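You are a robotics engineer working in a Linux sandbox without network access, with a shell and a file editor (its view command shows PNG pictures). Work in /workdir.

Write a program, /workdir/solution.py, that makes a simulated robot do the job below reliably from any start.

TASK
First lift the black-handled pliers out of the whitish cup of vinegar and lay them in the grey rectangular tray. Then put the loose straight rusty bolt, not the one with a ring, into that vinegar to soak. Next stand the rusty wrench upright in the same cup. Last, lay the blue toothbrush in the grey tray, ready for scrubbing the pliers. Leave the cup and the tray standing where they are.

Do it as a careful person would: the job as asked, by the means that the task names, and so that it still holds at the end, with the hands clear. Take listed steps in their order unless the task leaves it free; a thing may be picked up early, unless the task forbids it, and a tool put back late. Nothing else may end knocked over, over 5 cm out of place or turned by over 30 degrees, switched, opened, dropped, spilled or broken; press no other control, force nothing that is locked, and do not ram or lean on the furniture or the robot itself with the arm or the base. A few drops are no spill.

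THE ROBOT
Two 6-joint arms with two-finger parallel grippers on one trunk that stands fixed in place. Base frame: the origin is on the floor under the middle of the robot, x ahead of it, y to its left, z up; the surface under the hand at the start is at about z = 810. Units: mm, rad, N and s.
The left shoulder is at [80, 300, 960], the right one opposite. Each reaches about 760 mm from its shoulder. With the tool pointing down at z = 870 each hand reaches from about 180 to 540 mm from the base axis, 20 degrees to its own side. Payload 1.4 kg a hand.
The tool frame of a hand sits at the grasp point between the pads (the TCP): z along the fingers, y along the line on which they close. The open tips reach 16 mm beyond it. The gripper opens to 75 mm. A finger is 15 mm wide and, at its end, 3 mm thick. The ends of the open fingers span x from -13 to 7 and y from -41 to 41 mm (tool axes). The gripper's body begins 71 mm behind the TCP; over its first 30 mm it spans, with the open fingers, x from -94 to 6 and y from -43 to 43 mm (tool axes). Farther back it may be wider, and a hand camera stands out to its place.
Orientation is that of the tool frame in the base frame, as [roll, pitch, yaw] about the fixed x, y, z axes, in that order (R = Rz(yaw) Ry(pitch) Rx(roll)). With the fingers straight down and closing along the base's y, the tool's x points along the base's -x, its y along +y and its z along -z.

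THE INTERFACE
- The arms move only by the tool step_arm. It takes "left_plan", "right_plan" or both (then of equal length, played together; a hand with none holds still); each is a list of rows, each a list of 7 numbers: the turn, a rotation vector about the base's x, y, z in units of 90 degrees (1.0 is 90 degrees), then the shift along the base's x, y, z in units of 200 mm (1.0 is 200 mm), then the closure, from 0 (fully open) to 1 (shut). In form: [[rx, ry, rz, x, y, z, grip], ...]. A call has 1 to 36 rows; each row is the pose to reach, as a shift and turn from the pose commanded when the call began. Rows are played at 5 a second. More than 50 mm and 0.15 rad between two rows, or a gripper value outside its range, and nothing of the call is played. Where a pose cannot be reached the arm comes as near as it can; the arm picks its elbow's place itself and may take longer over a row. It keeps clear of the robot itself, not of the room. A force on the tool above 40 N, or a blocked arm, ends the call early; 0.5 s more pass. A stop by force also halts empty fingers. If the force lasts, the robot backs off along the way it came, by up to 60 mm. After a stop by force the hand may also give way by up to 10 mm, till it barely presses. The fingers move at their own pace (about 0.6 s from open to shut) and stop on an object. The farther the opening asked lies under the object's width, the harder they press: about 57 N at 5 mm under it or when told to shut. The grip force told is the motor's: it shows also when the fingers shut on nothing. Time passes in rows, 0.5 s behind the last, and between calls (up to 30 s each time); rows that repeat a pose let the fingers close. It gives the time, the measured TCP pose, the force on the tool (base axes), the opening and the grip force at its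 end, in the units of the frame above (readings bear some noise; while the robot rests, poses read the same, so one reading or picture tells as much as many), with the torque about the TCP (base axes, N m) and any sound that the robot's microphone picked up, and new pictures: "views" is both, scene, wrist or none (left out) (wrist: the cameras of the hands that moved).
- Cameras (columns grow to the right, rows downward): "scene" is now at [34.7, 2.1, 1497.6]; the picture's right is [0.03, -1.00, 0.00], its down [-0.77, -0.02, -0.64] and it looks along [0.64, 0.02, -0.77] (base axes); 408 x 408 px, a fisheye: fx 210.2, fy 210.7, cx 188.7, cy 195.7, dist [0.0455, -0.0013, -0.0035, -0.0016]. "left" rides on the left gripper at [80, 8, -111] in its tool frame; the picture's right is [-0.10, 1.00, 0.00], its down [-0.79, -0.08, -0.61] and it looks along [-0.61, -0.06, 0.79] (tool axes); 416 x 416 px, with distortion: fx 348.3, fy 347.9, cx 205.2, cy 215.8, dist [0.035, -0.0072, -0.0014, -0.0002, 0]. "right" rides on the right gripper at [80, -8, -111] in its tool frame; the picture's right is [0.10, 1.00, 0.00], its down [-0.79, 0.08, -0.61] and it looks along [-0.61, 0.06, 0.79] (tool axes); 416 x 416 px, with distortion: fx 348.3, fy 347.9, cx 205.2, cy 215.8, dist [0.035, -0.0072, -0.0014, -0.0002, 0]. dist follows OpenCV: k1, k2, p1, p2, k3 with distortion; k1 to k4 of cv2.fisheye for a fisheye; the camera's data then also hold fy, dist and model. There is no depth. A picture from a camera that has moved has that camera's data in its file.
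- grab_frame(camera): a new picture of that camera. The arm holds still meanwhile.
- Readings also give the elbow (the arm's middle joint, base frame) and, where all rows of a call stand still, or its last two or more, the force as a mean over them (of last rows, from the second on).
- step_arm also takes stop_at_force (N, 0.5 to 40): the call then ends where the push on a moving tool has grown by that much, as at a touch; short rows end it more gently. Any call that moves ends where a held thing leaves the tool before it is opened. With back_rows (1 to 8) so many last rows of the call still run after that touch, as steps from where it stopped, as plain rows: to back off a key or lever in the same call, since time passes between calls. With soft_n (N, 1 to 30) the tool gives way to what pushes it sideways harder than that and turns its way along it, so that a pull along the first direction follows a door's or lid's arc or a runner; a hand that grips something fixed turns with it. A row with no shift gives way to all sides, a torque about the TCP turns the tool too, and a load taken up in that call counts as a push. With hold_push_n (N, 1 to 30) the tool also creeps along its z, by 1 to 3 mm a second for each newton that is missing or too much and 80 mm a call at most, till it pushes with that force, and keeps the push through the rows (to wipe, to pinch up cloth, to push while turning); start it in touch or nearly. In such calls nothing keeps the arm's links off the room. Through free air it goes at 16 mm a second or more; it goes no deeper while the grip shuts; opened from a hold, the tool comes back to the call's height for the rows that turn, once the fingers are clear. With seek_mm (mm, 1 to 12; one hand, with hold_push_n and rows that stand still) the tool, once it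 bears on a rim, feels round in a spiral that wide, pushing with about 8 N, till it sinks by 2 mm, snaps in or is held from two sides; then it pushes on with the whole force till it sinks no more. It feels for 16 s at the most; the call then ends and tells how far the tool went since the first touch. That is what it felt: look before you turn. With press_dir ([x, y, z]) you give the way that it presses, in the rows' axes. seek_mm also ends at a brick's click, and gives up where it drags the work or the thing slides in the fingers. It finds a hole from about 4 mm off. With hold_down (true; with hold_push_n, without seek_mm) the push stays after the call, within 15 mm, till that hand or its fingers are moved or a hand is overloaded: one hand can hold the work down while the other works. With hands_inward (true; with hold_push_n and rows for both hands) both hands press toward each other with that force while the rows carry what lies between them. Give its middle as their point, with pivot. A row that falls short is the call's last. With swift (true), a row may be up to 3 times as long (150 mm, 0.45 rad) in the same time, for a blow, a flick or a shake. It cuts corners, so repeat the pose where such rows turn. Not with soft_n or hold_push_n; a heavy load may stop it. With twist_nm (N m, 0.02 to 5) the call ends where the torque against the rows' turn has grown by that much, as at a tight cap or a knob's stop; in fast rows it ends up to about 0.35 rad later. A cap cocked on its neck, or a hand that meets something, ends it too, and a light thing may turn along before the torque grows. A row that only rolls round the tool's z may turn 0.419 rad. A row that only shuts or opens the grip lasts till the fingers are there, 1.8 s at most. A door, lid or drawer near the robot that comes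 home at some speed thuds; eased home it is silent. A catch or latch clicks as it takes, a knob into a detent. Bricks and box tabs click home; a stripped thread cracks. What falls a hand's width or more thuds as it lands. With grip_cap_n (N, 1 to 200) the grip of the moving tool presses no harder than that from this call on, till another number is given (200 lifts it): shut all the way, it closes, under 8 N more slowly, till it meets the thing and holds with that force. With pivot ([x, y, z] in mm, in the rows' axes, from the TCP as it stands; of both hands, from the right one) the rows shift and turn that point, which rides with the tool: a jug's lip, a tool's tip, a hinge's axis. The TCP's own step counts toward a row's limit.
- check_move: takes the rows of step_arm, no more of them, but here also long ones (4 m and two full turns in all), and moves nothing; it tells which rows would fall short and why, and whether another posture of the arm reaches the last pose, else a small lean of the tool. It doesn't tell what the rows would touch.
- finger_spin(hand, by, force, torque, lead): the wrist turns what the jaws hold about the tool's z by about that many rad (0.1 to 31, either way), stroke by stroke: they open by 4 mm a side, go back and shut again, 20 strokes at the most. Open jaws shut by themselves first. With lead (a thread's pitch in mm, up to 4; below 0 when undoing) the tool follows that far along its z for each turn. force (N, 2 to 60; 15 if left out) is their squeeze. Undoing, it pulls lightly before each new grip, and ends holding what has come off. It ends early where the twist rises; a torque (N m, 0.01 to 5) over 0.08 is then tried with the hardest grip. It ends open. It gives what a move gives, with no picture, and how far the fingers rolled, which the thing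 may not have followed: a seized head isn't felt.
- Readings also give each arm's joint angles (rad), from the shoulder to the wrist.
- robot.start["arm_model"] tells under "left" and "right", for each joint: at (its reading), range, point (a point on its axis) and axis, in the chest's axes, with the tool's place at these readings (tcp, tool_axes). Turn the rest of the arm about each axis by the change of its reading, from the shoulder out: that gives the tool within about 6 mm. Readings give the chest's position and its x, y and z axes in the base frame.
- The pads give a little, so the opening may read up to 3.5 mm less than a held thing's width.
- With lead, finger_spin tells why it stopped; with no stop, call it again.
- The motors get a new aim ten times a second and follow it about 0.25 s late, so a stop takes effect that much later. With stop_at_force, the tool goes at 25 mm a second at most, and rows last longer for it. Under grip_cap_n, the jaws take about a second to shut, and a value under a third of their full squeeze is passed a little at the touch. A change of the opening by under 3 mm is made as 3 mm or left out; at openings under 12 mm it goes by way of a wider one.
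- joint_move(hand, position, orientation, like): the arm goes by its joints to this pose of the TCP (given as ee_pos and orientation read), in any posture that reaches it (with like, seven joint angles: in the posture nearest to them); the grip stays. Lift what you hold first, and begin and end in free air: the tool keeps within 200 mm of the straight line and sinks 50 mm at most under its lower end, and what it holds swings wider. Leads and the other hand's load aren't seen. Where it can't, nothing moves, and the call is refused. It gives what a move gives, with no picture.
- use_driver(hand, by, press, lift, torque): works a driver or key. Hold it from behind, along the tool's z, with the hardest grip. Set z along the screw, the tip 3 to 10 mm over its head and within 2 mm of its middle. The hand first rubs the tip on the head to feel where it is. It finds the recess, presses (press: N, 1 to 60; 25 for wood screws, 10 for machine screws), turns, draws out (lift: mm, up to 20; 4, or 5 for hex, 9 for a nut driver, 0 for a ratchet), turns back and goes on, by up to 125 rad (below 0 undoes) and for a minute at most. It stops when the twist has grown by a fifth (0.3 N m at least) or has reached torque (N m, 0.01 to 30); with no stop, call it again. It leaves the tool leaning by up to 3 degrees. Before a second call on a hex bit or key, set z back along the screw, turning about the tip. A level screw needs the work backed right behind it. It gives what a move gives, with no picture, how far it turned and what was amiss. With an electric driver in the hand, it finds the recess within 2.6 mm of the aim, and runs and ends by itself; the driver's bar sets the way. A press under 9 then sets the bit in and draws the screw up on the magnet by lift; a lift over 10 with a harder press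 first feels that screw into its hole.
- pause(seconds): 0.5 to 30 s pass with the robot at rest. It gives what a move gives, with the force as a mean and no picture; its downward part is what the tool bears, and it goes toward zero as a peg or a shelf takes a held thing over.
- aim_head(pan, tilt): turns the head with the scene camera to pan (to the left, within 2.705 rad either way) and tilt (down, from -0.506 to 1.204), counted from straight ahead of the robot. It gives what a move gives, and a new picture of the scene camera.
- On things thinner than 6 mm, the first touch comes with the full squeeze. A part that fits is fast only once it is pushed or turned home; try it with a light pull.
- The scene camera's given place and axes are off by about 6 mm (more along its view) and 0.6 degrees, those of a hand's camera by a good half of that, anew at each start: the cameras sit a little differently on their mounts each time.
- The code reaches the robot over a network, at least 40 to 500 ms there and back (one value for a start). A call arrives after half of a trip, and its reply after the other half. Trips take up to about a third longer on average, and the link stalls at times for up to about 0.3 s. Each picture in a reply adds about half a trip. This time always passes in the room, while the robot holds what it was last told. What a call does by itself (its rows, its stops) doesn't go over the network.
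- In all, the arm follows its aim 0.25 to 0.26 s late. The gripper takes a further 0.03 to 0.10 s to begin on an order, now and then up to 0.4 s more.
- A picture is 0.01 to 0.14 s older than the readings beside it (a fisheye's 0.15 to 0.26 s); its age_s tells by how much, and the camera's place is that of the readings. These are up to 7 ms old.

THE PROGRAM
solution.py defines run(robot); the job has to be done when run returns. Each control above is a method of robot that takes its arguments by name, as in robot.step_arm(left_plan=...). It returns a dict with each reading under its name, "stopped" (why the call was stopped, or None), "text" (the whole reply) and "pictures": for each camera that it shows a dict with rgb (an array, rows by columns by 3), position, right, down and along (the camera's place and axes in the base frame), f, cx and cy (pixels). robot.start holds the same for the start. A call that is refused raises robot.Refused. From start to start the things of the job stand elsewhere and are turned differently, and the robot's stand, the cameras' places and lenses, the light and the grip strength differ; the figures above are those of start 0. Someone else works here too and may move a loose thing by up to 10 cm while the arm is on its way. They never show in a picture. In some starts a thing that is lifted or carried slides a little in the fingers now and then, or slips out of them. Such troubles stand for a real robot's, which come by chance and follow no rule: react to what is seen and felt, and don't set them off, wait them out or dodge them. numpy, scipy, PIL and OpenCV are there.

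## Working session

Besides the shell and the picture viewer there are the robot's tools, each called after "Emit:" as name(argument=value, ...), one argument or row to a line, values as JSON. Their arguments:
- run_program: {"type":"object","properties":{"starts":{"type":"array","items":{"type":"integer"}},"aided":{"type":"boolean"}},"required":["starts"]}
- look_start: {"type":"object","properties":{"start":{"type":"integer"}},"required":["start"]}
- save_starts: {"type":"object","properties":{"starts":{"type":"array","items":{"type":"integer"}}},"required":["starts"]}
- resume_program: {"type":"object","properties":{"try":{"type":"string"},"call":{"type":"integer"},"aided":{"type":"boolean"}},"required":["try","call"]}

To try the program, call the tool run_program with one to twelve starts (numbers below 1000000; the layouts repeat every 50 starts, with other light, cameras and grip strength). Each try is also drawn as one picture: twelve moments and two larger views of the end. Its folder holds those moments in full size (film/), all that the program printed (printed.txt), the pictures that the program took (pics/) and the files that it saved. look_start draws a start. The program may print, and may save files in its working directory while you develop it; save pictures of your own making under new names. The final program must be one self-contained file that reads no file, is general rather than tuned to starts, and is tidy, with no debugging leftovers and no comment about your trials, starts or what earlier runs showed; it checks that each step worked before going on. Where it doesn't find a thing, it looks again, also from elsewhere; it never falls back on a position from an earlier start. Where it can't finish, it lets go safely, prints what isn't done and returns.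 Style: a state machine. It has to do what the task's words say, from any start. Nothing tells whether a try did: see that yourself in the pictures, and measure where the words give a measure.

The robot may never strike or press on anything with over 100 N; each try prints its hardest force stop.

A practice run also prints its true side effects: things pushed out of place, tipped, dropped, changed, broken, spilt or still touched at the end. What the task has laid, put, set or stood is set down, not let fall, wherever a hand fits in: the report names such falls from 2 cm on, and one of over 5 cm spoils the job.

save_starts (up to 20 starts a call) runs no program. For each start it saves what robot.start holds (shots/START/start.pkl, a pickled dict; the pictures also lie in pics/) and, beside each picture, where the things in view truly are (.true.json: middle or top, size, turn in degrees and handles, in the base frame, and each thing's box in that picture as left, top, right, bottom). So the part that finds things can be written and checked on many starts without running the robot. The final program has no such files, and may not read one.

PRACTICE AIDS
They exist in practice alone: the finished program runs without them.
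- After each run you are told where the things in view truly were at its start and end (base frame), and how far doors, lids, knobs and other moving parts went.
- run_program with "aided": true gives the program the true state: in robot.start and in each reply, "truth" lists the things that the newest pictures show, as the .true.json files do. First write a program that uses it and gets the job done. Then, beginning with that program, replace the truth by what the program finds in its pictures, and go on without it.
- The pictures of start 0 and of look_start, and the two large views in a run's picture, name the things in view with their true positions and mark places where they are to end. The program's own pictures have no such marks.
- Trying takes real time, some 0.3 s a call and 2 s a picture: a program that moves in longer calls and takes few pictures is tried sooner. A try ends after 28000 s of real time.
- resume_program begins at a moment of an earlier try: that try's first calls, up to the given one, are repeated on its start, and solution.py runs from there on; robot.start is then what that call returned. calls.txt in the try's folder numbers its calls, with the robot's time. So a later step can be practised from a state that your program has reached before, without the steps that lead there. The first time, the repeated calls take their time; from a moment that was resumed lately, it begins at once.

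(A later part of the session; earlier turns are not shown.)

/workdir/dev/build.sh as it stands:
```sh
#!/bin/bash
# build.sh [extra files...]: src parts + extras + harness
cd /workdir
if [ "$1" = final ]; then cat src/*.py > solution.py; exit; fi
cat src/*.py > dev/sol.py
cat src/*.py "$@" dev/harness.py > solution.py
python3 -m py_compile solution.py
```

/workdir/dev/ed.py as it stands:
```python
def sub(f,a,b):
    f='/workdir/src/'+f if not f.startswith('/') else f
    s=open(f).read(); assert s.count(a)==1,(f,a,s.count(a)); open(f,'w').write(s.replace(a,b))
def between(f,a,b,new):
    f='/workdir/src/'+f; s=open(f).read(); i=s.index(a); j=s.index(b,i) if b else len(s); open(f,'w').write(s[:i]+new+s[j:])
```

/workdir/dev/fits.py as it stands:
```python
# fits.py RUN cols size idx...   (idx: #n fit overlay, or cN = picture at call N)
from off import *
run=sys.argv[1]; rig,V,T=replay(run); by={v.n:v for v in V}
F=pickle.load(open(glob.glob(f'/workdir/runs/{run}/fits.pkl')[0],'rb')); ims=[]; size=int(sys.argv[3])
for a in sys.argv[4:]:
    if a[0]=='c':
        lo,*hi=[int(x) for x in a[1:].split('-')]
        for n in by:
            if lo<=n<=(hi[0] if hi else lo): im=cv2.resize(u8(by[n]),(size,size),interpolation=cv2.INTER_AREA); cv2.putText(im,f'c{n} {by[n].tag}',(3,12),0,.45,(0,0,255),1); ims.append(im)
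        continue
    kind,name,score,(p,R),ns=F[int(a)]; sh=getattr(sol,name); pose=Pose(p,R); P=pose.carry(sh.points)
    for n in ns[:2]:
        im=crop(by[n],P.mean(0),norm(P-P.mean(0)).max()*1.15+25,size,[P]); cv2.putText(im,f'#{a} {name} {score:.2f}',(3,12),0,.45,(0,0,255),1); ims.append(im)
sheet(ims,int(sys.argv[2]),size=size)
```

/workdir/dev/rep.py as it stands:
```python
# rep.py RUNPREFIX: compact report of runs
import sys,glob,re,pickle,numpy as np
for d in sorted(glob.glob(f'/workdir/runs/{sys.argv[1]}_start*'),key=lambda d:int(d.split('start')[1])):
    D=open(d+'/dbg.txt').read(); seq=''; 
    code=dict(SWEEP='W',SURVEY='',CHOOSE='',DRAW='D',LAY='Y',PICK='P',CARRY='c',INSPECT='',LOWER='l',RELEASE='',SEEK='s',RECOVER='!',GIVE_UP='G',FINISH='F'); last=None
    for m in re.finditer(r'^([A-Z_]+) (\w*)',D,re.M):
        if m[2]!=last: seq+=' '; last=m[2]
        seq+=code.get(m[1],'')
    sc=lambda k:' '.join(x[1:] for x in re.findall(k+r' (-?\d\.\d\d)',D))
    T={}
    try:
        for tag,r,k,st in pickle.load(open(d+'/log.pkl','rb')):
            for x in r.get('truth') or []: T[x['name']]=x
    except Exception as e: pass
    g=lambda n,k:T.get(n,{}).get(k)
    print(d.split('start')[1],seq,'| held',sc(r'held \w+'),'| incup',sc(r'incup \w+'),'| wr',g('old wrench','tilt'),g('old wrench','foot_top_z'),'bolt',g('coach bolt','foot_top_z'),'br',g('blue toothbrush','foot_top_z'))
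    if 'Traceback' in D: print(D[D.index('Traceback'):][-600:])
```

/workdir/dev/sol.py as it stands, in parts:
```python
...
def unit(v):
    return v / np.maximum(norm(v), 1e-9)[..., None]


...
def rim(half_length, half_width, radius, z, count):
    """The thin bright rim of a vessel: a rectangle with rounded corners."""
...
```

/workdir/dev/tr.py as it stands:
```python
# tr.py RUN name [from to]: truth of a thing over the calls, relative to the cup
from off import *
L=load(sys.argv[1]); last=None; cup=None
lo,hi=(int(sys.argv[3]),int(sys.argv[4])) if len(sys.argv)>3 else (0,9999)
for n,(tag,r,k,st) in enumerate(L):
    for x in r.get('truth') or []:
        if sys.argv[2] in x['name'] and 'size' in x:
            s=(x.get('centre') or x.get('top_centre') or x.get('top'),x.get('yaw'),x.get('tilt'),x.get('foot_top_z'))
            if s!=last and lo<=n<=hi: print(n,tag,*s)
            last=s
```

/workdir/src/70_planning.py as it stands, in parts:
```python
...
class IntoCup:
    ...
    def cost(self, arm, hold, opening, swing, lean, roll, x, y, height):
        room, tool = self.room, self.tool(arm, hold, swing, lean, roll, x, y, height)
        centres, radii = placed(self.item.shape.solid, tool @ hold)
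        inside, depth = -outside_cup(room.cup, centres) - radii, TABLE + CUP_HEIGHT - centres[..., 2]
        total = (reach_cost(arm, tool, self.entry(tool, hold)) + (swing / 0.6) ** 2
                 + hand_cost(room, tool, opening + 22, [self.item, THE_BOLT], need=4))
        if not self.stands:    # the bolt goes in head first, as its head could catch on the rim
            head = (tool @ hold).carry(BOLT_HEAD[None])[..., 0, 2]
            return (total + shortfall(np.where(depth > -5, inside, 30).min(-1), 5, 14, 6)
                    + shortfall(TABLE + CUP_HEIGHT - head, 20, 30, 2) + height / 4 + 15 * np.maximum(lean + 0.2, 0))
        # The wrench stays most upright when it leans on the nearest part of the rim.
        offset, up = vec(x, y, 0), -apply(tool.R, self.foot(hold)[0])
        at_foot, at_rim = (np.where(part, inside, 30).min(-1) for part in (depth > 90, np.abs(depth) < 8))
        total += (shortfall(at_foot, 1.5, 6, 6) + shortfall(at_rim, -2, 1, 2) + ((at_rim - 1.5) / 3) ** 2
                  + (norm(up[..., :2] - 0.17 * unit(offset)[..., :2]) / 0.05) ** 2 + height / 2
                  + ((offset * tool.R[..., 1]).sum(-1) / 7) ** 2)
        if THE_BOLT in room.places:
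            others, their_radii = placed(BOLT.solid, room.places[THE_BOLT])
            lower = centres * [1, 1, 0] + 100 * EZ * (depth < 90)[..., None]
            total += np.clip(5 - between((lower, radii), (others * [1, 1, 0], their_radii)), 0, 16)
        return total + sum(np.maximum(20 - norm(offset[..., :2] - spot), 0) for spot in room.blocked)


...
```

Emit:
run_program(
  starts=[76,78,80,59,63,77],
  aided=true,
)

```text
start 76: the program ran to its end; ended at 531 s after 200 calls; force stops 0; side effects: none; picture: runs/025_start76/film.png
truly, at the start (base frame, mm): long-nose pliers middle [591.0, 59.0, 889.0], turned -155.0 degrees; soaking tray middle [563.0, -214.0, 832.0], turned 82.0 degrees; coach bolt middle [448.0, -23.0, 822.0], turned 59.0 degrees; fish print cup middle [580.0, 65.0, 877.0], turned -90.0 degrees; old wrench middle [529.0, 224.0, 814.0], turned -91.0 degrees; blue toothbrush middle [369.0, -314.0, 818.0], turned -160.0 degrees; eye bolt middle [620.0, 355.0, 814.0], turned -60.0 degrees; pliers handle middle [582.0, 83.0, 893.0], turned to -0.0 degrees (shut 0.0, open 42.0); green toothbrush middle [590.0, -550.0, 818.0], turned -70.0 degrees; rinse cup middle [810.0, -245.0, 877.0], turned -60.0 degrees; plain cup middle [800.0, 405.0, 877.0], turned -90.0 degrees
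truly, at the end (base frame, mm): long-nose pliers middle [592.0, -223.0, 819.0], turned -89.0 degrees; soaking tray middle [560.0, -214.0, 832.0], turned 82.0 degrees; fish print cup middle [579.0, 65.0, 877.0], turned -90.0 degrees; old wrench middle [579.0, 46.0, 893.0], turned 126.0 degrees; blue toothbrush middle [543.0, -219.0, 822.0], turned 94.0 degrees; green toothbrush middle [590.0, -550.0, 818.0], turned -70.0 degrees
truly, parts that move: pliers handle turns from 0 (shut) to 42 (open) degrees: -0 at the start, -0 to -0 on the way, 0 at the end; dial turns from 0 (shut) to 355 (open) degrees: 0 at the start, 0 to 0 on the way, 0 at the end
Done: the pliers into the tray.
Done: the bolt into the cup.
Done: the wrench into the cup.
Done: the toothbrush into the tray.

start 78: the program ran to its end; ended at 517 s after 171 calls; force stops 0; side effects: none; picture: runs/025_start78/film.png
truly, at the start (base frame, mm): long-nose pliers middle [701.0, 54.0, 889.0], turned -155.0 degrees; soaking tray middle [702.0, -273.0, 832.0], turned 68.0 degrees; coach bolt middle [488.0, -239.0, 822.0], turned -86.0 degrees; fish print cup middle [690.0, 60.0, 877.0], turned -90.0 degrees; old wrench middle [563.0, 152.0, 814.0], turned -70.0 degrees; blue toothbrush middle [546.0, -243.0, 818.0], turned -96.0 degrees; eye bolt middle [730.0, 350.0, 814.0], turned -60.0 degrees
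truly, at the end (base frame, mm): long-nose pliers middle [725.0, -303.0, 819.0], turned -111.0 degrees; soaking tray middle [702.0, -273.0, 832.0], turned 68.0 degrees; fish print cup middle [689.0, 61.0, 877.0], turned -90.0 degrees; old wrench middle [674.0, 41.0, 896.0], turned 95.0 degrees; blue toothbrush middle [689.0, -274.0, 822.0], turned 80.0 degrees; green toothbrush middle [640.0, -600.0, 818.0], turned -70.0 degrees
truly, parts that move: pliers handle turns from 0 (shut) to 42 (open) degrees: -0 at the start, -0 to -0 on the way, -0 at the end
Done: the pliers into the tray.
Done: the bolt into the cup.
Done: the wrench into the cup.
Done: the toothbrush into the tray.

start 80: the program ran to its end; ended at 460 s after 164 calls; force stops 0; side effects: none; picture: runs/025_start80/film.png
truly, at the start (base frame, mm): long-nose pliers middle [670.0, 104.0, 889.0], turned -155.0 degrees; soaking tray middle [539.0, -76.0, 832.0], turned 86.0 degrees; coach bolt middle [400.0, 7.0, 822.0], turned -162.0 degrees; fish print cup middle [659.0, 110.0, 877.0], turned -90.0 degrees; old wrench middle [374.0, 160.0, 814.0], turned -5.0 degrees; soak cup top [659.0, 110.0, 814.0], turned -90.0 degrees; blue toothbrush middle [507.0, -315.0, 818.0], turned -30.0 degrees; green toothbrush middle [590.0, -550.0, 818.0], turned -70.0 degrees; pliers handle middle [661.0, 128.0, 893.0], turned to -0.0 degrees (shut 0.0, open 42.0); eye bolt middle [699.0, 400.0, 814.0], turned -60.0 degrees; dry leaf scrap middle [727.0, 225.0, 811.0], turned -90.0 degrees
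truly, at the end (base frame, mm): long-nose pliers middle [540.0, -89.0, 819.0], turned 80.0 degrees; soaking tray middle [538.0, -75.0, 832.0], turned 87.0 degrees; fish print cup middle [658.0, 110.0, 877.0], turned -90.0 degrees; old wrench middle [634.0, 88.0, 899.0], turned 26.0 degrees; soak cup top [658.0, 110.0, 814.0], turned -90.0 degrees; blue toothbrush middle [522.0, -63.0, 822.0], turned 70.0 degrees; green toothbrush middle [590.0, -550.0, 818.0], turned -70.0 degrees
truly, parts that move: pliers handle turns from 0 (shut) to 42 (open) degrees: -0 at the start, -0 to -0 on the way, -0 at the end
Done: the pliers into the tray.
Done: the bolt into the cup.
Done: the wrench into the cup.
Done: the toothbrush into the tray.

start 59: the program ran to its end; ended at 500 s after 184 calls; force stops 0; side effects: none; picture: runs/025_start59/film.png
truly, at the start (base frame, mm): long-nose pliers middle [641.0, 201.0, 889.0], turned -155.0 degrees; soaking tray middle [660.0, 76.0, 832.0], turned 1.0 degrees; coach bolt middle [615.0, -43.0, 822.0], turned 27.0 degrees; fish print cup middle [630.0, 207.0, 877.0], turned -90.0 degrees; old wrench middle [391.0, 234.0, 814.0], turned 178.0 degrees; soak cup top [630.0, 207.0, 814.0], turned -90.0 degrees; blue toothbrush middle [548.0, -186.0, 818.0], turned -82.0 degrees; pliers handle middle [632.0, 225.0, 893.0], turned to -0.0 degrees (shut 0.0, open 42.0); green toothbrush middle [640.0, -500.0, 818.0], turned -70.0 degrees
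truly, at the end (base frame, mm): long-nose pliers middle [640.0, 74.0, 819.0], turned 178.0 degrees; soaking tray middle [659.0, 76.0, 832.0], turned 0.0 degrees; fish print cup middle [629.0, 207.0, 877.0], turned -89.0 degrees; old wrench middle [639.0, 201.0, 890.0], turned 168.0 degrees; soak cup top [629.0, 207.0, 814.0], turned -89.0 degrees; blue toothbrush middle [636.0, 81.0, 831.0], turned -164.0 degrees; green toothbrush middle [640.0, -500.0, 818.0], turned -70.0 degrees
truly, parts that move: pliers handle turns from 0 (shut) to 42 (open) degrees: -0 at the start, -0 to -0 on the way, 0 at the end
Done: the pliers into the tray.
Done: the bolt into the cup.
Done: the wrench into the cup.
Done: the toothbrush into the tray.

start 63: the program ran to its end; ended at 485 s after 170 calls; force stops 0; side effects: none; picture: runs/025_start63/film.png
truly, at the start (base frame, mm): long-nose pliers middle [591.0, -16.0, 889.0], turned -155.0 degrees; soaking tray middle [608.0, -309.0, 832.0], turned -179.0 degrees; coach bolt middle [334.0, -207.0, 822.0], turned -125.0 degrees; fish print cup middle [580.0, -10.0, 877.0], turned -90.0 degrees; old wrench middle [382.0, -3.0, 814.0], turned -65.0 degrees; eye bolt middle [620.0, 280.0, 814.0], turned -60.0 degrees; hinge middle [633.0, 406.0, 813.0], turned -15.0 degrees; pliers handle middle [582.0, 8.0, 893.0], turned to -0.0 degrees (shut 0.0, open 42.0); plain cup middle [800.0, 330.0, 877.0], turned -90.0 degrees; rinse cup middle [810.0, -320.0, 877.0], turned -60.0 degrees
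truly, at the end (base frame, mm): long-nose pliers middle [596.0, -339.0, 819.0], turned -175.0 degrees; soaking tray middle [608.0, -306.0, 832.0], turned 180.0 degrees; fish print cup middle [579.0, -9.0, 877.0], turned -90.0 degrees; old wrench middle [547.0, -2.0, 899.0], turned 168.0 degrees; blue toothbrush middle [598.0, -286.0, 822.0], turned 13.0 degrees; green toothbrush middle [590.0, -600.0, 818.0], turned -70.0 degrees
truly, parts that move: pliers handle turns from 0 (shut) to 42 (open) degrees: -0 at the start, -0 to 0.1 on the way, 0.1 at the end; dial turns from 0 (shut) to 355 (open) degrees: 0 at the start, 0 to 0 on the way, 0 at the end
Done: the pliers into the tray.
Done: the bolt into the cup.
Done: the wrench into the cup.
Trouble in INSPECT: the tray's rim cannot be seen.
Done: the toothbrush into the tray.

start 77: the program ran to its end; ended at 537 s after 165 calls; force stops 0; side effects: none; picture: runs/025_start77/film.png
truly, at the start (base frame, mm): long-nose pliers middle [472.0, 54.0, 889.0], turned -155.0 degrees; soaking tray middle [501.0, -159.0, 832.0], turned 97.0 degrees; coach bolt middle [312.0, -214.0, 821.0], turned -163.0 degrees; fish print cup middle [461.0, 60.0, 877.0], turned -90.0 degrees; old wrench middle [348.0, 153.0, 814.0], turned 114.0 degrees; blue toothbrush middle [350.0, -457.0, 818.0], turned -81.0 degrees; eye bolt middle [501.0, 350.0, 814.0], turned -60.0 degrees; hinge middle [514.0, 476.0, 813.0], turned -15.0 degrees; pliers handle middle [463.0, 78.0, 893.0], turned to -0.0 degrees (shut 0.0, open 42.0); rinse cup middle [691.0, -250.0, 877.0], turned -60.0 degrees; plain cup middle [681.0, 400.0, 877.0], turned -90.0 degrees
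truly, at the end (base frame, mm): long-nose pliers middle [526.0, -145.0, 819.0], turned -76.0 degrees; soaking tray middle [498.0, -160.0, 832.0], turned 97.0 degrees; fish print cup middle [461.0, 60.0, 877.0], turned -90.0 degrees; old wrench middle [465.0, 26.0, 899.0], turned 115.0 degrees; soak cup top [461.0, 60.0, 814.0], turned -90.0 degrees; blue toothbrush middle [481.0, -164.0, 822.0], turned 110.0 degrees; hinge middle [514.0, 476.0, 813.0], turned -15.0 degrees; eye bolt middle [501.0, 350.0, 814.0], turned -60.0 degrees; green toothbrush middle [590.0, -600.0, 818.0], turned -70.0 degrees
truly, parts that move: pliers handle turns from 0 (shut) to 42 (open) degrees: -0 at the start, -0 to -0 on the way, -0 at the end; dial turns from 0 (shut) to 355 (open) degrees: 0 at the start, 0 to 0 on the way, 0 at the end
Done: the pliers into the tray.
Done: the bolt into the cup.
Trouble in PICK: the fingers closed to 0 mm on the wrench.
Done: the wrench into the cup.
Done: the toothbrush into the tray.
```

```bash
cd /workdir/dev && OMP_NUM_THREADS=1 python3 rep.py 025 | cut -c1-200; OMP_NUM_THREADS=1 python3 t_wr.py all | grep ^025 | cut -c1-170; for r in 025_start76 025_start78 025_start59; do echo $r; OMP_NUM_THREADS=1 python3 tr.py $r 'old wrench' | tail -6; done
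```

```text
59  WDYsPcls PclsPccls Pccls Pccls F | held .82 .83 .78 .82 .70 .75 .64 .64 | incup .57 .75 | wr 62 [811.0, 969.0] bolt [810.0, 898.0] br [819.0, 844.0]
63  WDYsPcls Pccls Pccls Pc!ccls F | held .79 .86 .88 .67 .74 .65 .73 .73 | incup .61 .76 | wr 99 [813.0, 986.0] bolt [808.0, 899.0] br [814.0, 831.0]
76  WDYsPcls PsPclsPccls Pcls Pcls F | held .68 .79 .83 .81 .69 .68 | incup .60 .76 | wr 67 [811.0, 976.0] bolt [808.0, 899.0] br [814.0, 831.0]
77  WDYsPcls Pcls P!sPccls Pcls F | held .76 .86 .76 .72 .64 | incup .54 .76 | wr 81 [812.0, 986.0] bolt [807.0, 897.0] br [814.0, 831.0]
78  WDYsPcls Pcls Pcls Pccls F | held .63 .84 .74 .61 .62 | incup .68 .75 | wr 81 [808.0, 983.0] bolt [808.0, 898.0] br [813.0, 832.0]
80  WDYsPcls Pcls Pcls Pccls F | held .75 .83 .64 .72 .73 | incup .65 .57 | wr 100 [812.0, 986.0] bolt [809.0, 899.0] br [813.0, 832.0]
025_start59 ringUP foot [-19.  -5.] z6 lean [-10.  -1.] flat [ 0. -0.] | true mid [-35.  -7. 903.] -> end [10. -6.] 890.0
025_start63 ringDN foot [-17.   7.] z7 lean [-9.  3.] flat [-0.  -0.1] | true mid [-31.   9. 902.] -> end [-32.   7.] 899.0
025_start76 ringUP foot [-17.  11.] z4 lean [-8.  4.] flat [ 0.1 -0.1] | true mid [-30.  16. 898.] -> end [  0. -19.] 893.0
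025_start77 ringUP foot [  5. -20.] z2 lean [ 1. -8.] flat [-0.1  0.4] | true mid [  4. -33. 899.] -> end [  4. -34.] 899.0
025_start78 ringUP foot [-17.   8.] z5 lean [-9.  4.] flat [ 0.1 -0. ] | true mid [-31.  12. 901.] -> end [-15. -20.] 896.0
025_start80 ringUP foot [-13. -10.] z8 lean [-8. -6.] flat [0.1 0.1] | true mid [-25. -23. 904.] -> end [-24. -22.] 899.0
025_start76
163 lower [547.0, 82.0, 1000.0] -41.0 98 [913.0, 1087.0]
164 lower [546.0, 84.0, 952.0] -40.0 98 [865.0, 1039.0]
165 lower [549.0, 83.0, 914.0] -37.0 100 [828.0, 1001.0]
166 lower [548.0, 83.0, 901.0] -38.0 100 [815.0, 988.0]
167 lower [548.0, 83.0, 899.0] -39.0 99 [813.0, 986.0]
169 release [579.0, 46.0, 893.0] 126.0 67 [811.0, 976.0]
025_start78
125 lower [656.0, 74.0, 956.0] -30.0 100 [869.0, 1042.0]
126 lower [658.0, 73.0, 913.0] -29.0 101 [826.0, 999.0]
127 lower [659.0, 72.0, 905.0] -29.0 102 [819.0, 991.0]
128 lower [658.0, 73.0, 901.0] -29.0 101 [815.0, 988.0]
130 release [660.0, 54.0, 898.0] 45.0 93 [810.0, 986.0]
131 release [674.0, 41.0, 896.0] 95.0 81 [808.0, 983.0]
025_start59
145 lower [594.0, 201.0, 954.0] 5.0 99 [868.0, 1041.0]
146 lower [595.0, 201.0, 912.0] 4.0 100 [826.0, 999.0]
147 lower [595.0, 201.0, 904.0] 4.0 100 [817.0, 990.0]
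148 lower [594.0, 200.0, 903.0] 5.0 100 [817.0, 990.0]
149 release [594.0, 201.0, 903.0] 5.0 100 [817.0, 990.0]
150 release [639.0, 201.0, 890.0] 168.0 62 [811.0, 969.0]
```

```bash
cd /workdir/dev && python3 - <<'EOF'
from ed import *
sub('70_planning.py','0.17 * unit(offset)','0.235 * unit(offset)')
sub('70_planning.py','''        # The wrench stays most upright when it leans on the nearest part of the rim.
''','''        # The wrench is leaned with its flat on the nearest part of the rim, just enough for friction to hold it.
''')
EOF
./build.sh
```

```text
(no output)
```

Emit:
run_program(
  starts=[76,78,59,30,52,27],
  aided=true,
)

```text
start 76: the program ran to its end; ended at 431 s after 167 calls; force stops 0; side effects: none; picture: runs/026_start76/film.png
truly, at the start (base frame, mm): long-nose pliers middle [591.0, 59.0, 889.0], turned -155.0 degrees; soaking tray middle [563.0, -214.0, 832.0], turned 82.0 degrees; coach bolt middle [448.0, -23.0, 822.0], turned 59.0 degrees; fish print cup middle [580.0, 65.0, 877.0], turned -90.0 degrees; old wrench middle [529.0, 224.0, 814.0], turned -91.0 degrees; blue toothbrush middle [369.0, -314.0, 818.0], turned -160.0 degrees; eye bolt middle [620.0, 355.0, 814.0], turned -60.0 degrees; pliers handle middle [582.0, 83.0, 893.0], turned to -0.0 degrees (shut 0.0, open 42.0); green toothbrush middle [590.0, -550.0, 818.0], turned -70.0 degrees; rinse cup middle [810.0, -245.0, 877.0], turned -60.0 degrees; plain cup middle [800.0, 405.0, 877.0], turned -90.0 degrees
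truly, at the end (base frame, mm): long-nose pliers middle [594.0, -234.0, 819.0], turned -92.0 degrees; soaking tray middle [560.0, -215.0, 832.0], turned 81.0 degrees; fish print cup middle [581.0, 65.0, 877.0], turned -90.0 degrees; old wrench middle [591.0, 53.0, 892.0], turned 146.0 degrees; blue toothbrush middle [542.0, -226.0, 822.0], turned 97.0 degrees; green toothbrush middle [590.0, -550.0, 818.0], turned -70.0 degrees
truly, parts that move: pliers handle turns from 0 (shut) to 42 (open) degrees: -0 at the start, -0 to -0 on the way, -0 at the end; dial turns from 0 (shut) to 355 (open) degrees: 0 at the start, 0 to 0 on the way, 0 at the end
Done: the pliers into the tray.
Done: the bolt into the cup.
Done: the wrench into the cup.
Done: the toothbrush into the tray.

start 78: the program ran to its end; ended at 460 s after 157 calls; force stops 0; side effects: none; picture: runs/026_start78/film.png
truly, at the start (base frame, mm): long-nose pliers middle [701.0, 54.0, 889.0], turned -155.0 degrees; soaking tray middle [702.0, -273.0, 832.0], turned 68.0 degrees; coach bolt middle [488.0, -239.0, 822.0], turned -86.0 degrees; fish print cup middle [690.0, 60.0, 877.0], turned -90.0 degrees; old wrench middle [563.0, 152.0, 814.0], turned -70.0 degrees; blue toothbrush middle [546.0, -243.0, 818.0], turned -96.0 degrees; eye bolt middle [730.0, 350.0, 814.0], turned -60.0 degrees
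truly, at the end (base frame, mm): long-nose pliers middle [720.0, -302.0, 819.0], turned -106.0 degrees; soaking tray middle [702.0, -273.0, 832.0], turned 68.0 degrees; fish print cup middle [690.0, 60.0, 877.0], turned -90.0 degrees; old wrench middle [658.0, 75.0, 900.0], turned -22.0 degrees; blue toothbrush middle [680.0, -281.0, 822.0], turned 86.0 degrees; green toothbrush middle [640.0, -600.0, 818.0], turned -70.0 degrees
truly, parts that move: pliers handle turns from 0 (shut) to 42 (open) degrees: -0 at the start, -0 to -0 on the way, -0 at the end
Done: the pliers into the tray.
Done: the bolt into the cup.
Done: the wrench into the cup.
Done: the toothbrush into the tray.

start 59: the program ran to its end; ended at 509 s after 206 calls; force stops 0; side effects: none; picture: runs/026_start59/film.png
truly, at the start (base frame, mm): long-nose pliers middle [641.0, 201.0, 889.0], turned -155.0 degrees; soaking tray middle [660.0, 76.0, 832.0], turned 1.0 degrees; coach bolt middle [615.0, -43.0, 822.0], turned 27.0 degrees; fish print cup middle [630.0, 207.0, 877.0], turned -90.0 degrees; old wrench middle [391.0, 234.0, 814.0], turned 178.0 degrees; soak cup top [630.0, 207.0, 814.0], turned -90.0 degrees; blue toothbrush middle [548.0, -186.0, 818.0], turned -82.0 degrees; pliers handle middle [632.0, 225.0, 893.0], turned to -0.0 degrees (shut 0.0, open 42.0); green toothbrush middle [640.0, -500.0, 818.0], turned -70.0 degrees
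truly, at the end (base frame, mm): long-nose pliers middle [644.0, 73.0, 819.0], turned 179.0 degrees; soaking tray middle [660.0, 75.0, 832.0], turned 1.0 degrees; fish print cup middle [630.0, 207.0, 877.0], turned -90.0 degrees; old wrench middle [653.0, 229.0, 898.0], turned -152.0 degrees; blue toothbrush middle [652.0, 92.0, 830.0], turned 174.0 degrees; green toothbrush middle [640.0, -500.0, 818.0], turned -70.0 degrees
truly, parts that move: pliers handle turns from 0 (shut) to 42 (open) degrees: -0 at the start, -0 to -0 on the way, 0 at the end
Done: the pliers into the tray.
Trouble in PICK: the left arm stopped in row 6 (left hand): the held thing left the tool; the commanded pose is now the measured one.
Done: the bolt into the cup.
Done: the wrench into the cup.
Done: the toothbrush into the tray.

start 30: the program ran to its end; ended at 479 s after 166 calls; force stops 0; side effects: none; picture: runs/026_start30/film.png
truly, at the start (base frame, mm): long-nose pliers middle [670.0, 104.0, 889.0], turned -155.0 degrees; soaking tray middle [539.0, -76.0, 832.0], turned 86.0 degrees; coach bolt middle [400.0, 7.0, 822.0], turned -162.0 degrees; fish print cup middle [659.0, 110.0, 877.0], turned -90.0 degrees; old wrench middle [374.0, 160.0, 814.0], turned -5.0 degrees; blue toothbrush middle [507.0, -315.0, 818.0], turned -30.0 degrees; green toothbrush middle [590.0, -550.0, 818.0], turned -70.0 degrees
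truly, at the end (base frame, mm): long-nose pliers middle [563.0, -103.0, 819.0], turned -85.0 degrees; soaking tray middle [536.0, -76.0, 832.0], turned 86.0 degrees; fish print cup middle [659.0, 110.0, 877.0], turned -90.0 degrees; old wrench middle [650.0, 82.0, 899.0], turned -147.0 degrees; soak cup top [659.0, 110.0, 814.0], turned -90.0 degrees; blue toothbrush middle [507.0, -81.0, 822.0], turned 95.0 degrees; green toothbrush middle [590.0, -550.0, 818.0], turned -70.0 degrees
truly, parts that move: pliers handle turns from 0 (shut) to 42 (open) degrees: -0 at the start, -0 to -0 on the way, -0 at the end
Done: the pliers into the tray.
Done: the bolt into the cup.
Done: the wrench into the cup.
Done: the toothbrush into the tray.

start 52: the program ran to its end; ended at 432 s after 166 calls; force stops 0; side effects: none; picture: runs/026_start52/film.png
truly, at the start (base frame, mm): long-nose pliers middle [591.0, 148.0, 889.0], turned -155.0 degrees; soaking tray middle [602.0, -84.0, 832.0], turned 71.0 degrees; coach bolt middle [412.0, 4.0, 822.0], turned -55.0 degrees; fish print cup middle [580.0, 154.0, 877.0], turned -90.0 degrees; old wrench middle [429.0, 315.0, 814.0], turned -167.0 degrees; blue toothbrush middle [491.0, -304.0, 818.0], turned 0.0 degrees; pliers handle middle [582.0, 172.0, 893.0], turned to -0.0 degrees (shut 0.0, open 42.0); green toothbrush middle [590.0, -550.0, 818.0], turned -70.0 degrees; rinse cup middle [810.0, -156.0, 877.0], turned -60.0 degrees; plain cup middle [800.0, 494.0, 877.0], turned -90.0 degrees
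truly, at the end (base frame, mm): long-nose pliers middle [624.0, -113.0, 819.0], turned -91.0 degrees; soaking tray middle [601.0, -84.0, 832.0], turned 71.0 degrees; fish print cup middle [580.0, 154.0, 877.0], turned -90.0 degrees; old wrench middle [609.0, 139.0, 899.0], turned 160.0 degrees; blue toothbrush middle [567.0, -79.0, 822.0], turned 81.0 degrees; green toothbrush middle [590.0, -550.0, 818.0], turned -70.0 degrees; hinge middle [633.0, 570.0, 813.0], turned -15.0 degrees
truly, parts that move: pliers handle turns from 0 (shut) to 42 (open) degrees: -0 at the start, -0 to -0 on the way, -0 at the end
Done: the pliers into the tray.
Done: the bolt into the cup.
Done: the wrench into the cup.
Trouble in INSPECT: the tray's rim cannot be seen.
Done: the toothbrush into the tray.

start 27: the program ran to its end; ended at 1876 s after 815 calls; force stops 0; side effects: none; picture: runs/026_start27/film.png
truly, at the start (base frame, mm): long-nose pliers middle [472.0, 54.0, 889.0], turned -155.0 degrees; soaking tray middle [501.0, -159.0, 832.0], turned 97.0 degrees; coach bolt middle [312.0, -214.0, 821.0], turned -163.0 degrees; fish print cup middle [461.0, 60.0, 877.0], turned -90.0 degrees; old wrench middle [348.0, 153.0, 814.0], turned 114.0 degrees; blue toothbrush middle [350.0, -457.0, 818.0], turned -81.0 degrees; eye bolt middle [501.0, 350.0, 814.0], turned -60.0 degrees; hinge middle [514.0, 476.0, 813.0], turned -15.0 degrees; pliers handle middle [463.0, 78.0, 893.0], turned to -0.0 degrees (shut 0.0, open 42.0); rinse cup middle [691.0, -250.0, 877.0], turned -60.0 degrees; plain cup middle [681.0, 400.0, 877.0], turned -90.0 degrees
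truly, at the end (base frame, mm): long-nose pliers middle [530.0, -166.0, 819.0], turned -72.0 degrees; soaking tray middle [501.0, -159.0, 832.0], turned 97.0 degrees; fish print cup middle [462.0, 60.0, 877.0], turned -90.0 degrees; old wrench middle [349.0, 209.0, 822.0], turned 144.0 degrees; blue toothbrush middle [350.0, -457.0, 818.0], turned -81.0 degrees; hinge middle [514.0, 476.0, 813.0], turned -15.0 degrees; eye bolt middle [501.0, 350.0, 814.0], turned -60.0 degrees; green toothbrush middle [590.0, -600.0, 818.0], turned -70.0 degrees
truly, parts that move: pliers handle turns from 0 (shut) to 42 (open) degrees: -0 at the start, -0 to -0 on the way, 0 at the end; dial turns from 0 (shut) to 355 (open) degrees: 0 at the start, 0 to 0 on the way, 0 at the end
Done: the pliers into the tray.
Done: the bolt into the cup.
Trouble in CARRY: the left arm stopped in row 5 (left hand): the held thing left the tool; the commanded pose is now the measured one.
Trouble in SURVEY: the wrench was not found.
Trouble in SURVEY: the wrench was not found.
Trouble in SURVEY: the wrench was not found.
Not done: the wrench into the cup.
Not done: the toothbrush into the tray.
```

```bash
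cd /workdir/dev && OMP_NUM_THREADS=1 python3 rep.py 026 | sed 's/| held.*| wr/| wr/' | cut -c1-200; OMP_NUM_THREADS=1 python3 t_wr.py all | grep ^026 | cut -c1-170
```

```text
27  WDYsPcls Pcls Pc!sWPsWPsWPsWPsWPsW!sWPsWPsWPsWPsWPsWPsW!sW!sWGF | wr 90 [804.0, 840.0] bolt [808.0, 897.0] br [810.0, 827.0]
30  WDYsPcls Pccls Pccls Pcls F | wr 90 [811.0, 987.0] bolt [810.0, 898.0] br [813.0, 832.0]
52  WDYsPcls PsPccls Pcls Pc!ccls F | wr 79 [813.0, 985.0] bolt [809.0, 895.0] br [814.0, 831.0]
59  WDYsPcls PclsP!sPccls Pccls Pccls F | wr 78 [812.0, 985.0] bolt [807.0, 898.0] br [812.0, 849.0]
76  WDYsPcls Pccls Pcls Pcls F | wr 64 [812.0, 972.0] bolt [809.0, 896.0] br [814.0, 831.0]
78  WDYsPcls Pcls Pcls Pcls F | wr 97 [812.0, 987.0] bolt [808.0, 897.0] br [814.0, 831.0]
026_start30 ringDN foot [  5. -18.] z8 lean [ 2. -9.] flat [-0.   0.1] | true mid [  6. -33. 909.] -> end [ -9. -28.] 899.0
026_start52 ringUP foot [17. -7.] z4 lean [ 9. -4.] flat [-0.1  0. ] | true mid [ 28. -14. 901.] -> end [ 29. -15.] 899.0
026_start59 ringUP foot [ 7. 12.] z7 lean [5. 9.] flat [-0.1 -0.2] | true mid [ 13.  26. 901.] -> end [23. 22.] 898.0
026_start76 ringUP foot [-10.   9.] z5 lean [-9.  7.] flat [ 0.1 -0.1] | true mid [-27.  18. 898.] -> end [ 10. -12.] 892.0
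026_start78 ringUP foot [-9.  5.] z12 lean [-12.   6.] flat [ 0.1 -0.1] | true mid [-28.  15. 907.] -> end [-32.  15.] 900.0
```

```bash
cd /workdir/dev && grep -n "WRENCH" ../runs/026_start27/dbg.txt | grep -v incup | sed -n '2,14p' | cut -c1-130; OMP_NUM_THREADS=1 python3 tr.py 026_start27 'old wrench' | tail -4; OMP_NUM_THREADS=1 python3 fits.py 026_start27 4 260 $(grep "again WRENCH" ../runs/026_start27/dbg.txt | sed -n '2,3p' | sed 's/ *#\([0-9]*\).*/\1/') $(grep "lying WRENCH" ../runs/026_start27/dbg.txt | sed -n '2,3p' | sed 's/ *#\([0-9]*\).*/\1/')
```

```text
72:   #28 again WRENCH 0.82 [336.4 148.8 814. ] yaw 114 moved [ 0.6 -0.8  0. ] 0.3
80:   #29 lying WRENCH 0.42 [346.5 201.  814. ] yaw -31 next [0.35, 0.33]
81:   #30 lying WRENCH 0.45 [335.6 207.8 814. ] yaw 139 next [0.34, 0.23]
82:   #31 lying WRENCH 0.58 [339.3 209.3 814. ] yaw -36 next [0.39, 0.35]
87:   #34 lying WRENCH 0.71 [338.8 212.3 814. ] yaw 141 next [0.39, 0.34]
92:   #36 again WRENCH 0.42 [344.8 202.9 814. ] yaw 145 moved [ 6.  -9.4  0. ] 3.9
94:   #37 lying WRENCH 0.37 [337.9 206.1 814. ] yaw 149 next [0.22, 0.19]
95:   #38 lying WRENCH 0.52 [514.1 311.  814. ] yaw -54 next [0.38, 0.36]
96:   #39 lying WRENCH 0.54 [339.7 212.  814. ] yaw 142 next [0.51, 0.39]
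101:   #42 lying WRENCH 0.74 [341.1 212.7 814. ] yaw 141 next [0.49, 0.4]
106:   #44 again WRENCH 0.43 [343.8 203.3 814. ] yaw 145 moved [ 2.7 -9.4  0. ] 4.5
108:   #45 lying WRENCH 0.35 [334.9 204.1 814. ] yaw 149 next [0.25, 0.25]
109:   #46 lying WRENCH 0.48 [510.9 308.  814. ] yaw -56 next [0.39, 0.36]
0 start [348.0, 153.0, 814.0] 114.0 1 [808.0, 819.0]
121 pick [347.0, 152.0, 814.0] 115.0 1 [808.0, 819.0]
122 pick [346.0, 153.0, 862.0] 115.0 1 [857.0, 867.0]
123 carry [349.0, 209.0, 822.0] 144.0 90 [804.0, 840.0]
```

View /tmp/s.png

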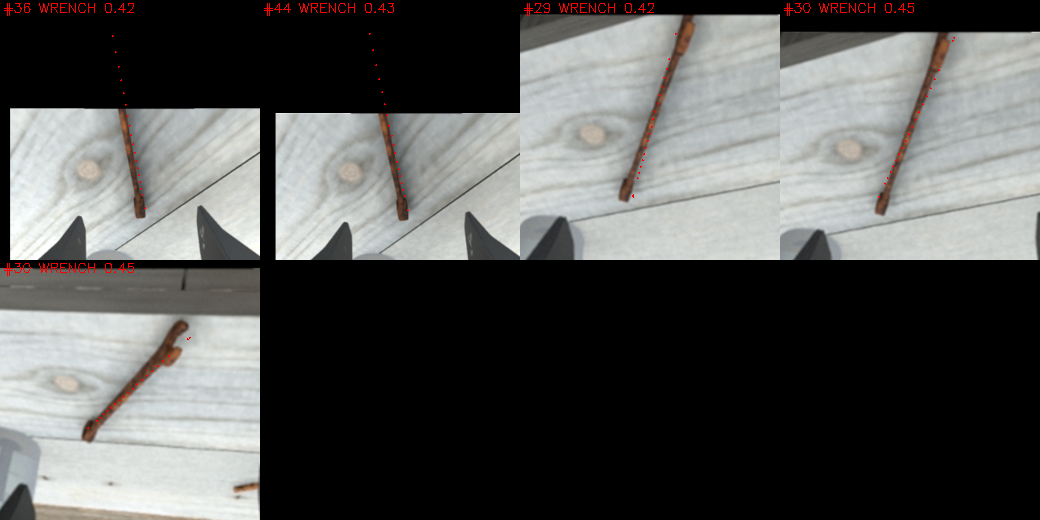

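```bash
cd /workdir; wc -l src/*.py; cat src/00_about.py; cat src/50_shapes.py
```

```text
    8 src/00_about.py
  200 src/10_geometry.py
   75 src/20_camera.py
   57 src/25_hand.py
  214 src/30_arm.py
  112 src/40_calibration.py
  129 src/50_shapes.py
  196 src/55_vision.py
  100 src/60_room.py
  368 src/70_planning.py
  438 src/80_job.py
 1897 total
"""Pliers from the vinegar into the tray, bolt and wrench into the vinegar, toothbrush into the tray.

Both hand cameras sweep the table. Their pictures calibrate the arms and show where everything is,
by fitting outlines of the things. Each item is then looked at from close by, taken, inspected in
the fingers by the other hand's camera, set down, and looked for again to see that the step worked.
The state machine that does this is the class Job at the end of the file.
"""

# ------------------------------------------------------------------ shapes
# A thing is known by points of its outline. At each of them the colour should change in a
# known way from inside to outside. The colours below weigh the logarithms of R, G and B.

RUST = np.array([2.0, -2.0, -0.6]) / 0.75
BLUE = np.array([-1.0, 0.0, 1.0]) / 0.35
BLACK = np.array([-0.5, -0.3, -0.2]) / 0.55
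WHITE = np.array([0.2, 0.3, 0.5]) / 0.12


def edges(points, outward, along, width, height, colour):
    """One part of an outline: a row for each point, on a core of elliptic cross-section."""
    count = len(points)
    return np.hstack([np.broadcast_to(np.reshape(a, (-1, n)), (count, n)) for a, n in
                      ((points, 3), (unit(outward), 3), (along, 3), (width, 1), (height, 1), (colour, 3))])


def flanks(colour, stations, step=5.0):
    """Both sides of a rod, given by stations (x, y, half width, half height)."""
    stations = np.array(stations, float)
    length = np.r_[0, np.cumsum(norm(np.diff(stations[:, :2], axis=0)))]
    marks = np.linspace(0, length[-1], math.ceil(length[-1] / step) + 1)
    x, y, width, height = (np.interp(marks, length, column) for column in stations.T)
    along = unit(np.gradient(vec(x, y, 0), axis=0))
    return [edges(vec(x, y, 0), sign * np.cross(EZ, along), along, width, height, colour) for sign in (1, -1)]


def knob(colour, x, y, width, height, degrees):
    """A rounded end, seen in the given directions from its middle."""
    outward = heading(np.array(degrees) * DEG)
    return edges(vec(x, y, np.zeros(len(outward))), outward, np.zeros(3), width, height, colour)


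def rim(half_length, half_width, radius, z, count):
    """The thin bright rim of a vessel: a rectangle with rounded corners."""
    angle = np.arange(0.5, 720) * 0.5 * DEG
    ring = np.sign(heading(angle)) * [half_length - radius, half_width - radius, 0] + radius * heading(angle)
    ring = np.vstack([ring, ring[:1]])
    outer, inner = flanks(WHITE, np.c_[ring[:, :2], np.full((len(ring), 2), 1.2)],
                          norm(np.diff(ring, axis=0)).sum() / count)
    outer[:, 2] = inner[:, 2] = z
    return [np.vstack(halves) for halves in zip(np.array_split(outer, 4), np.array_split(inner, 4))]


class Shape:
    """An outline in parts that count equally, and the frame's pose when the thing lies."""

    def __init__(self, parts, height=0.0, slope=0.0, period=2 * math.pi):
        rows = np.vstack(parts)
        self.points, self.outward, self.along = rows[:, :3], rows[:, 3:6], rows[:, 6:9]
        self.width, self.height, self.colour = rows[:, 9], rows[:, 10], rows[:, 11:]
        self.weight = np.concatenate([np.full(len(part), 1 / len(part)) for part in parts]) / len(parts)
        radius = np.maximum(np.minimum(self.width, self.height), 1)
        centres = self.points + self.outward * np.maximum(self.width - radius, 0)[:, None]
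        self.solid = balls(centres, radius)[np.unique(np.rint(centres / 5), axis=0, return_index=True)[1]]
        self.reach = (norm(self.solid[:, :2]) + self.solid[:, 3]).max()
        self.rest = Pose(EZ * height, about(1, slope))
        self.period = period          # the turn after which it looks the same
        self.is_rim = period < 2 * math.pi

    def at(self, x, y, yaw, floor=TABLE):
        return lying(x, y, yaw, floor) @ self.rest


def handle(sign, upto=9):
    stations = [(-76, 24.7, 4.1, 4.1), (-65, 27, 4.2, 4.2), (-52, 29.2, 4.6, 4.6), (-41, 29.5, 4.8, 4.8),
                (-30, 27.3, 5, 5), (-18, 22, 5, 5), (-7, 15.5, 4.6, 4.6)]
    return flanks(BLACK, np.array(stations[:upto]) * [1, sign, 1, 1], 4.0)


def handle_end(sign):
    return knob(BLACK, -76, 24.7 * sign, 4.1, 4.1, (150, 180, 210))


BOLT = Shape([*flanks(RUST, [(-28, 0, 5, 5), (39, 0, 5, 5)]), knob(RUST, 40.5, 0, 2, 5, (-8, 0, 8)),
              np.vstack([*flanks(RUST, [(-37, 0, 12, 12), (-36, 0, 12, 12)]),
                         knob(RUST, -36, 0, 6.5, 12, (172, 177, 183, 188))])],
             height=8.4, slope=5.2 * DEG)
WRENCH = Shape([*flanks(RUST, [(-58, 0, 6, 2.5), (52, 0, 7, 2.5)], 7.0),
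                knob(RUST, -75, 0, 12, 6, range(60, 301, 30)),
                np.vstack([knob(RUST, 73, 0, 14.5, 3, (-120, -90, -60, -40, 60, 90, 120)),
                           knob(-RUST, 75, 0, 6.3, 0, (-90, 90, 165, 195))])], height=4)
BRUSH = Shape([*flanks(BLUE, [(-69, 0, 7, 5.5), (-50, 0, 7.4, 5.8), (-2, 0, 5.8, 5)]),
               np.vstack([knob(BLUE, -71, 0, 2, 0, (175, 185)), knob(BLUE, 0, 0, 2, 0, (-5, 5))]),
               np.vstack([*flanks(WHITE, [(10, 0, 4.6, 4), (50, 0, 3.8, 3), (66, 0, 6.2, 3), (88, 0, 6.2, 3)]),
                          knob(WHITE, 89, 0, 6, 3, (-40, 0, 40)), knob(WHITE, -88, 0, 7, 5, range(90, 271, 45))])],
              height=6)
PLIERS = Shape([np.vstack(handle(1)), np.vstack(handle(-1)),
                np.vstack([handle_end(1), handle_end(-1), knob(BLACK, 77, 0, 2, 2, (-10, 0, 10))]),
                *flanks(BLACK, [(16, 0, 10, 4), (28, 0, 11, 4.5), (38, 0, 11, 4.5), (48, 0, 9, 4), (74, 0, 2.5, 2)])],
               height=5.5)
HANDLES = Shape([np.vstack(handle(sign, upto)) for sign in (1, -1) for upto in (2, 5)]
                + [handle_end(1), handle_end(-1)])

CUP_HEIGHT, CUP_RADIUS, CUP_FLOOR_RADIUS = 134.0, 45.5, 33.0
TRAY_HEIGHT, TRAY_HALF = 45.0, np.array([120.0, 65.0])
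CUP = Shape(rim(CUP_RADIUS - 1.2, CUP_RADIUS - 1.2, CUP_RADIUS - 1.2, CUP_HEIGHT - 1.2, 40), period=0.01)
TRAY = Shape(rim(*TRAY_HALF - 1.6, 18, TRAY_HEIGHT - 1.2, 56), period=math.pi)


@dataclass(eq=False)
class Item:
    """A thing to be moved."""
    name: str
    shape: Shape
    goal: str
    weight: float      # N
    sure: float        # the match from which it counts as found
    lean: float        # how far the fingers may lean without one of them riding over it
    grips: tuple       # (x from, x to, width there, flip, cost) that suit its goal; see grasp()
    shank: tuple       # (x from, x to, width) where it can be taken just to shift it
    shoulders: tuple   # (x, half height) where it widens, which the fingers have to miss


THE_PLIERS = Item("pliers", PLIERS, "tray", weight=1.5, sure=0.6, lean=12 * DEG,
                  grips=((18, 26, 22, 0, 0), (24, 34, 22, math.pi, 0)),
                  shank=(18, 34, 22), shoulders=((7, 4),))
THE_BOLT = Item("bolt", BOLT, "cup", weight=0.5, sure=0.78, lean=13 * DEG,
                grips=((15, 24, 10, 0, 0), (-15, 5, 10, math.pi, 0)),
                shank=(-18, 28, 10), shoulders=((-35, 11),))
THE_WRENCH = Item("wrench", WRENCH, "cup", weight=0.8, sure=0.65, lean=5 * DEG,
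                  grips=((40, 49, 16, 0, 0), (-54, -44, 13.5, math.pi, 1)),
                  shank=(-54, 49, 14.5), shoulders=((64, 4), (-67, 5)))
THE_BRUSH = Item("toothbrush", BRUSH, "tray", weight=0.2, sure=0.55, lean=14 * DEG,
                 grips=((-25, -8, 14, 0, 0), (-25, -8, 14, math.pi, 0)),
                 shank=(-70, 0, 14), shoulders=((-90, 5),))
ITEMS = (THE_PLIERS, THE_BOLT, THE_WRENCH, THE_BRUSH)
```

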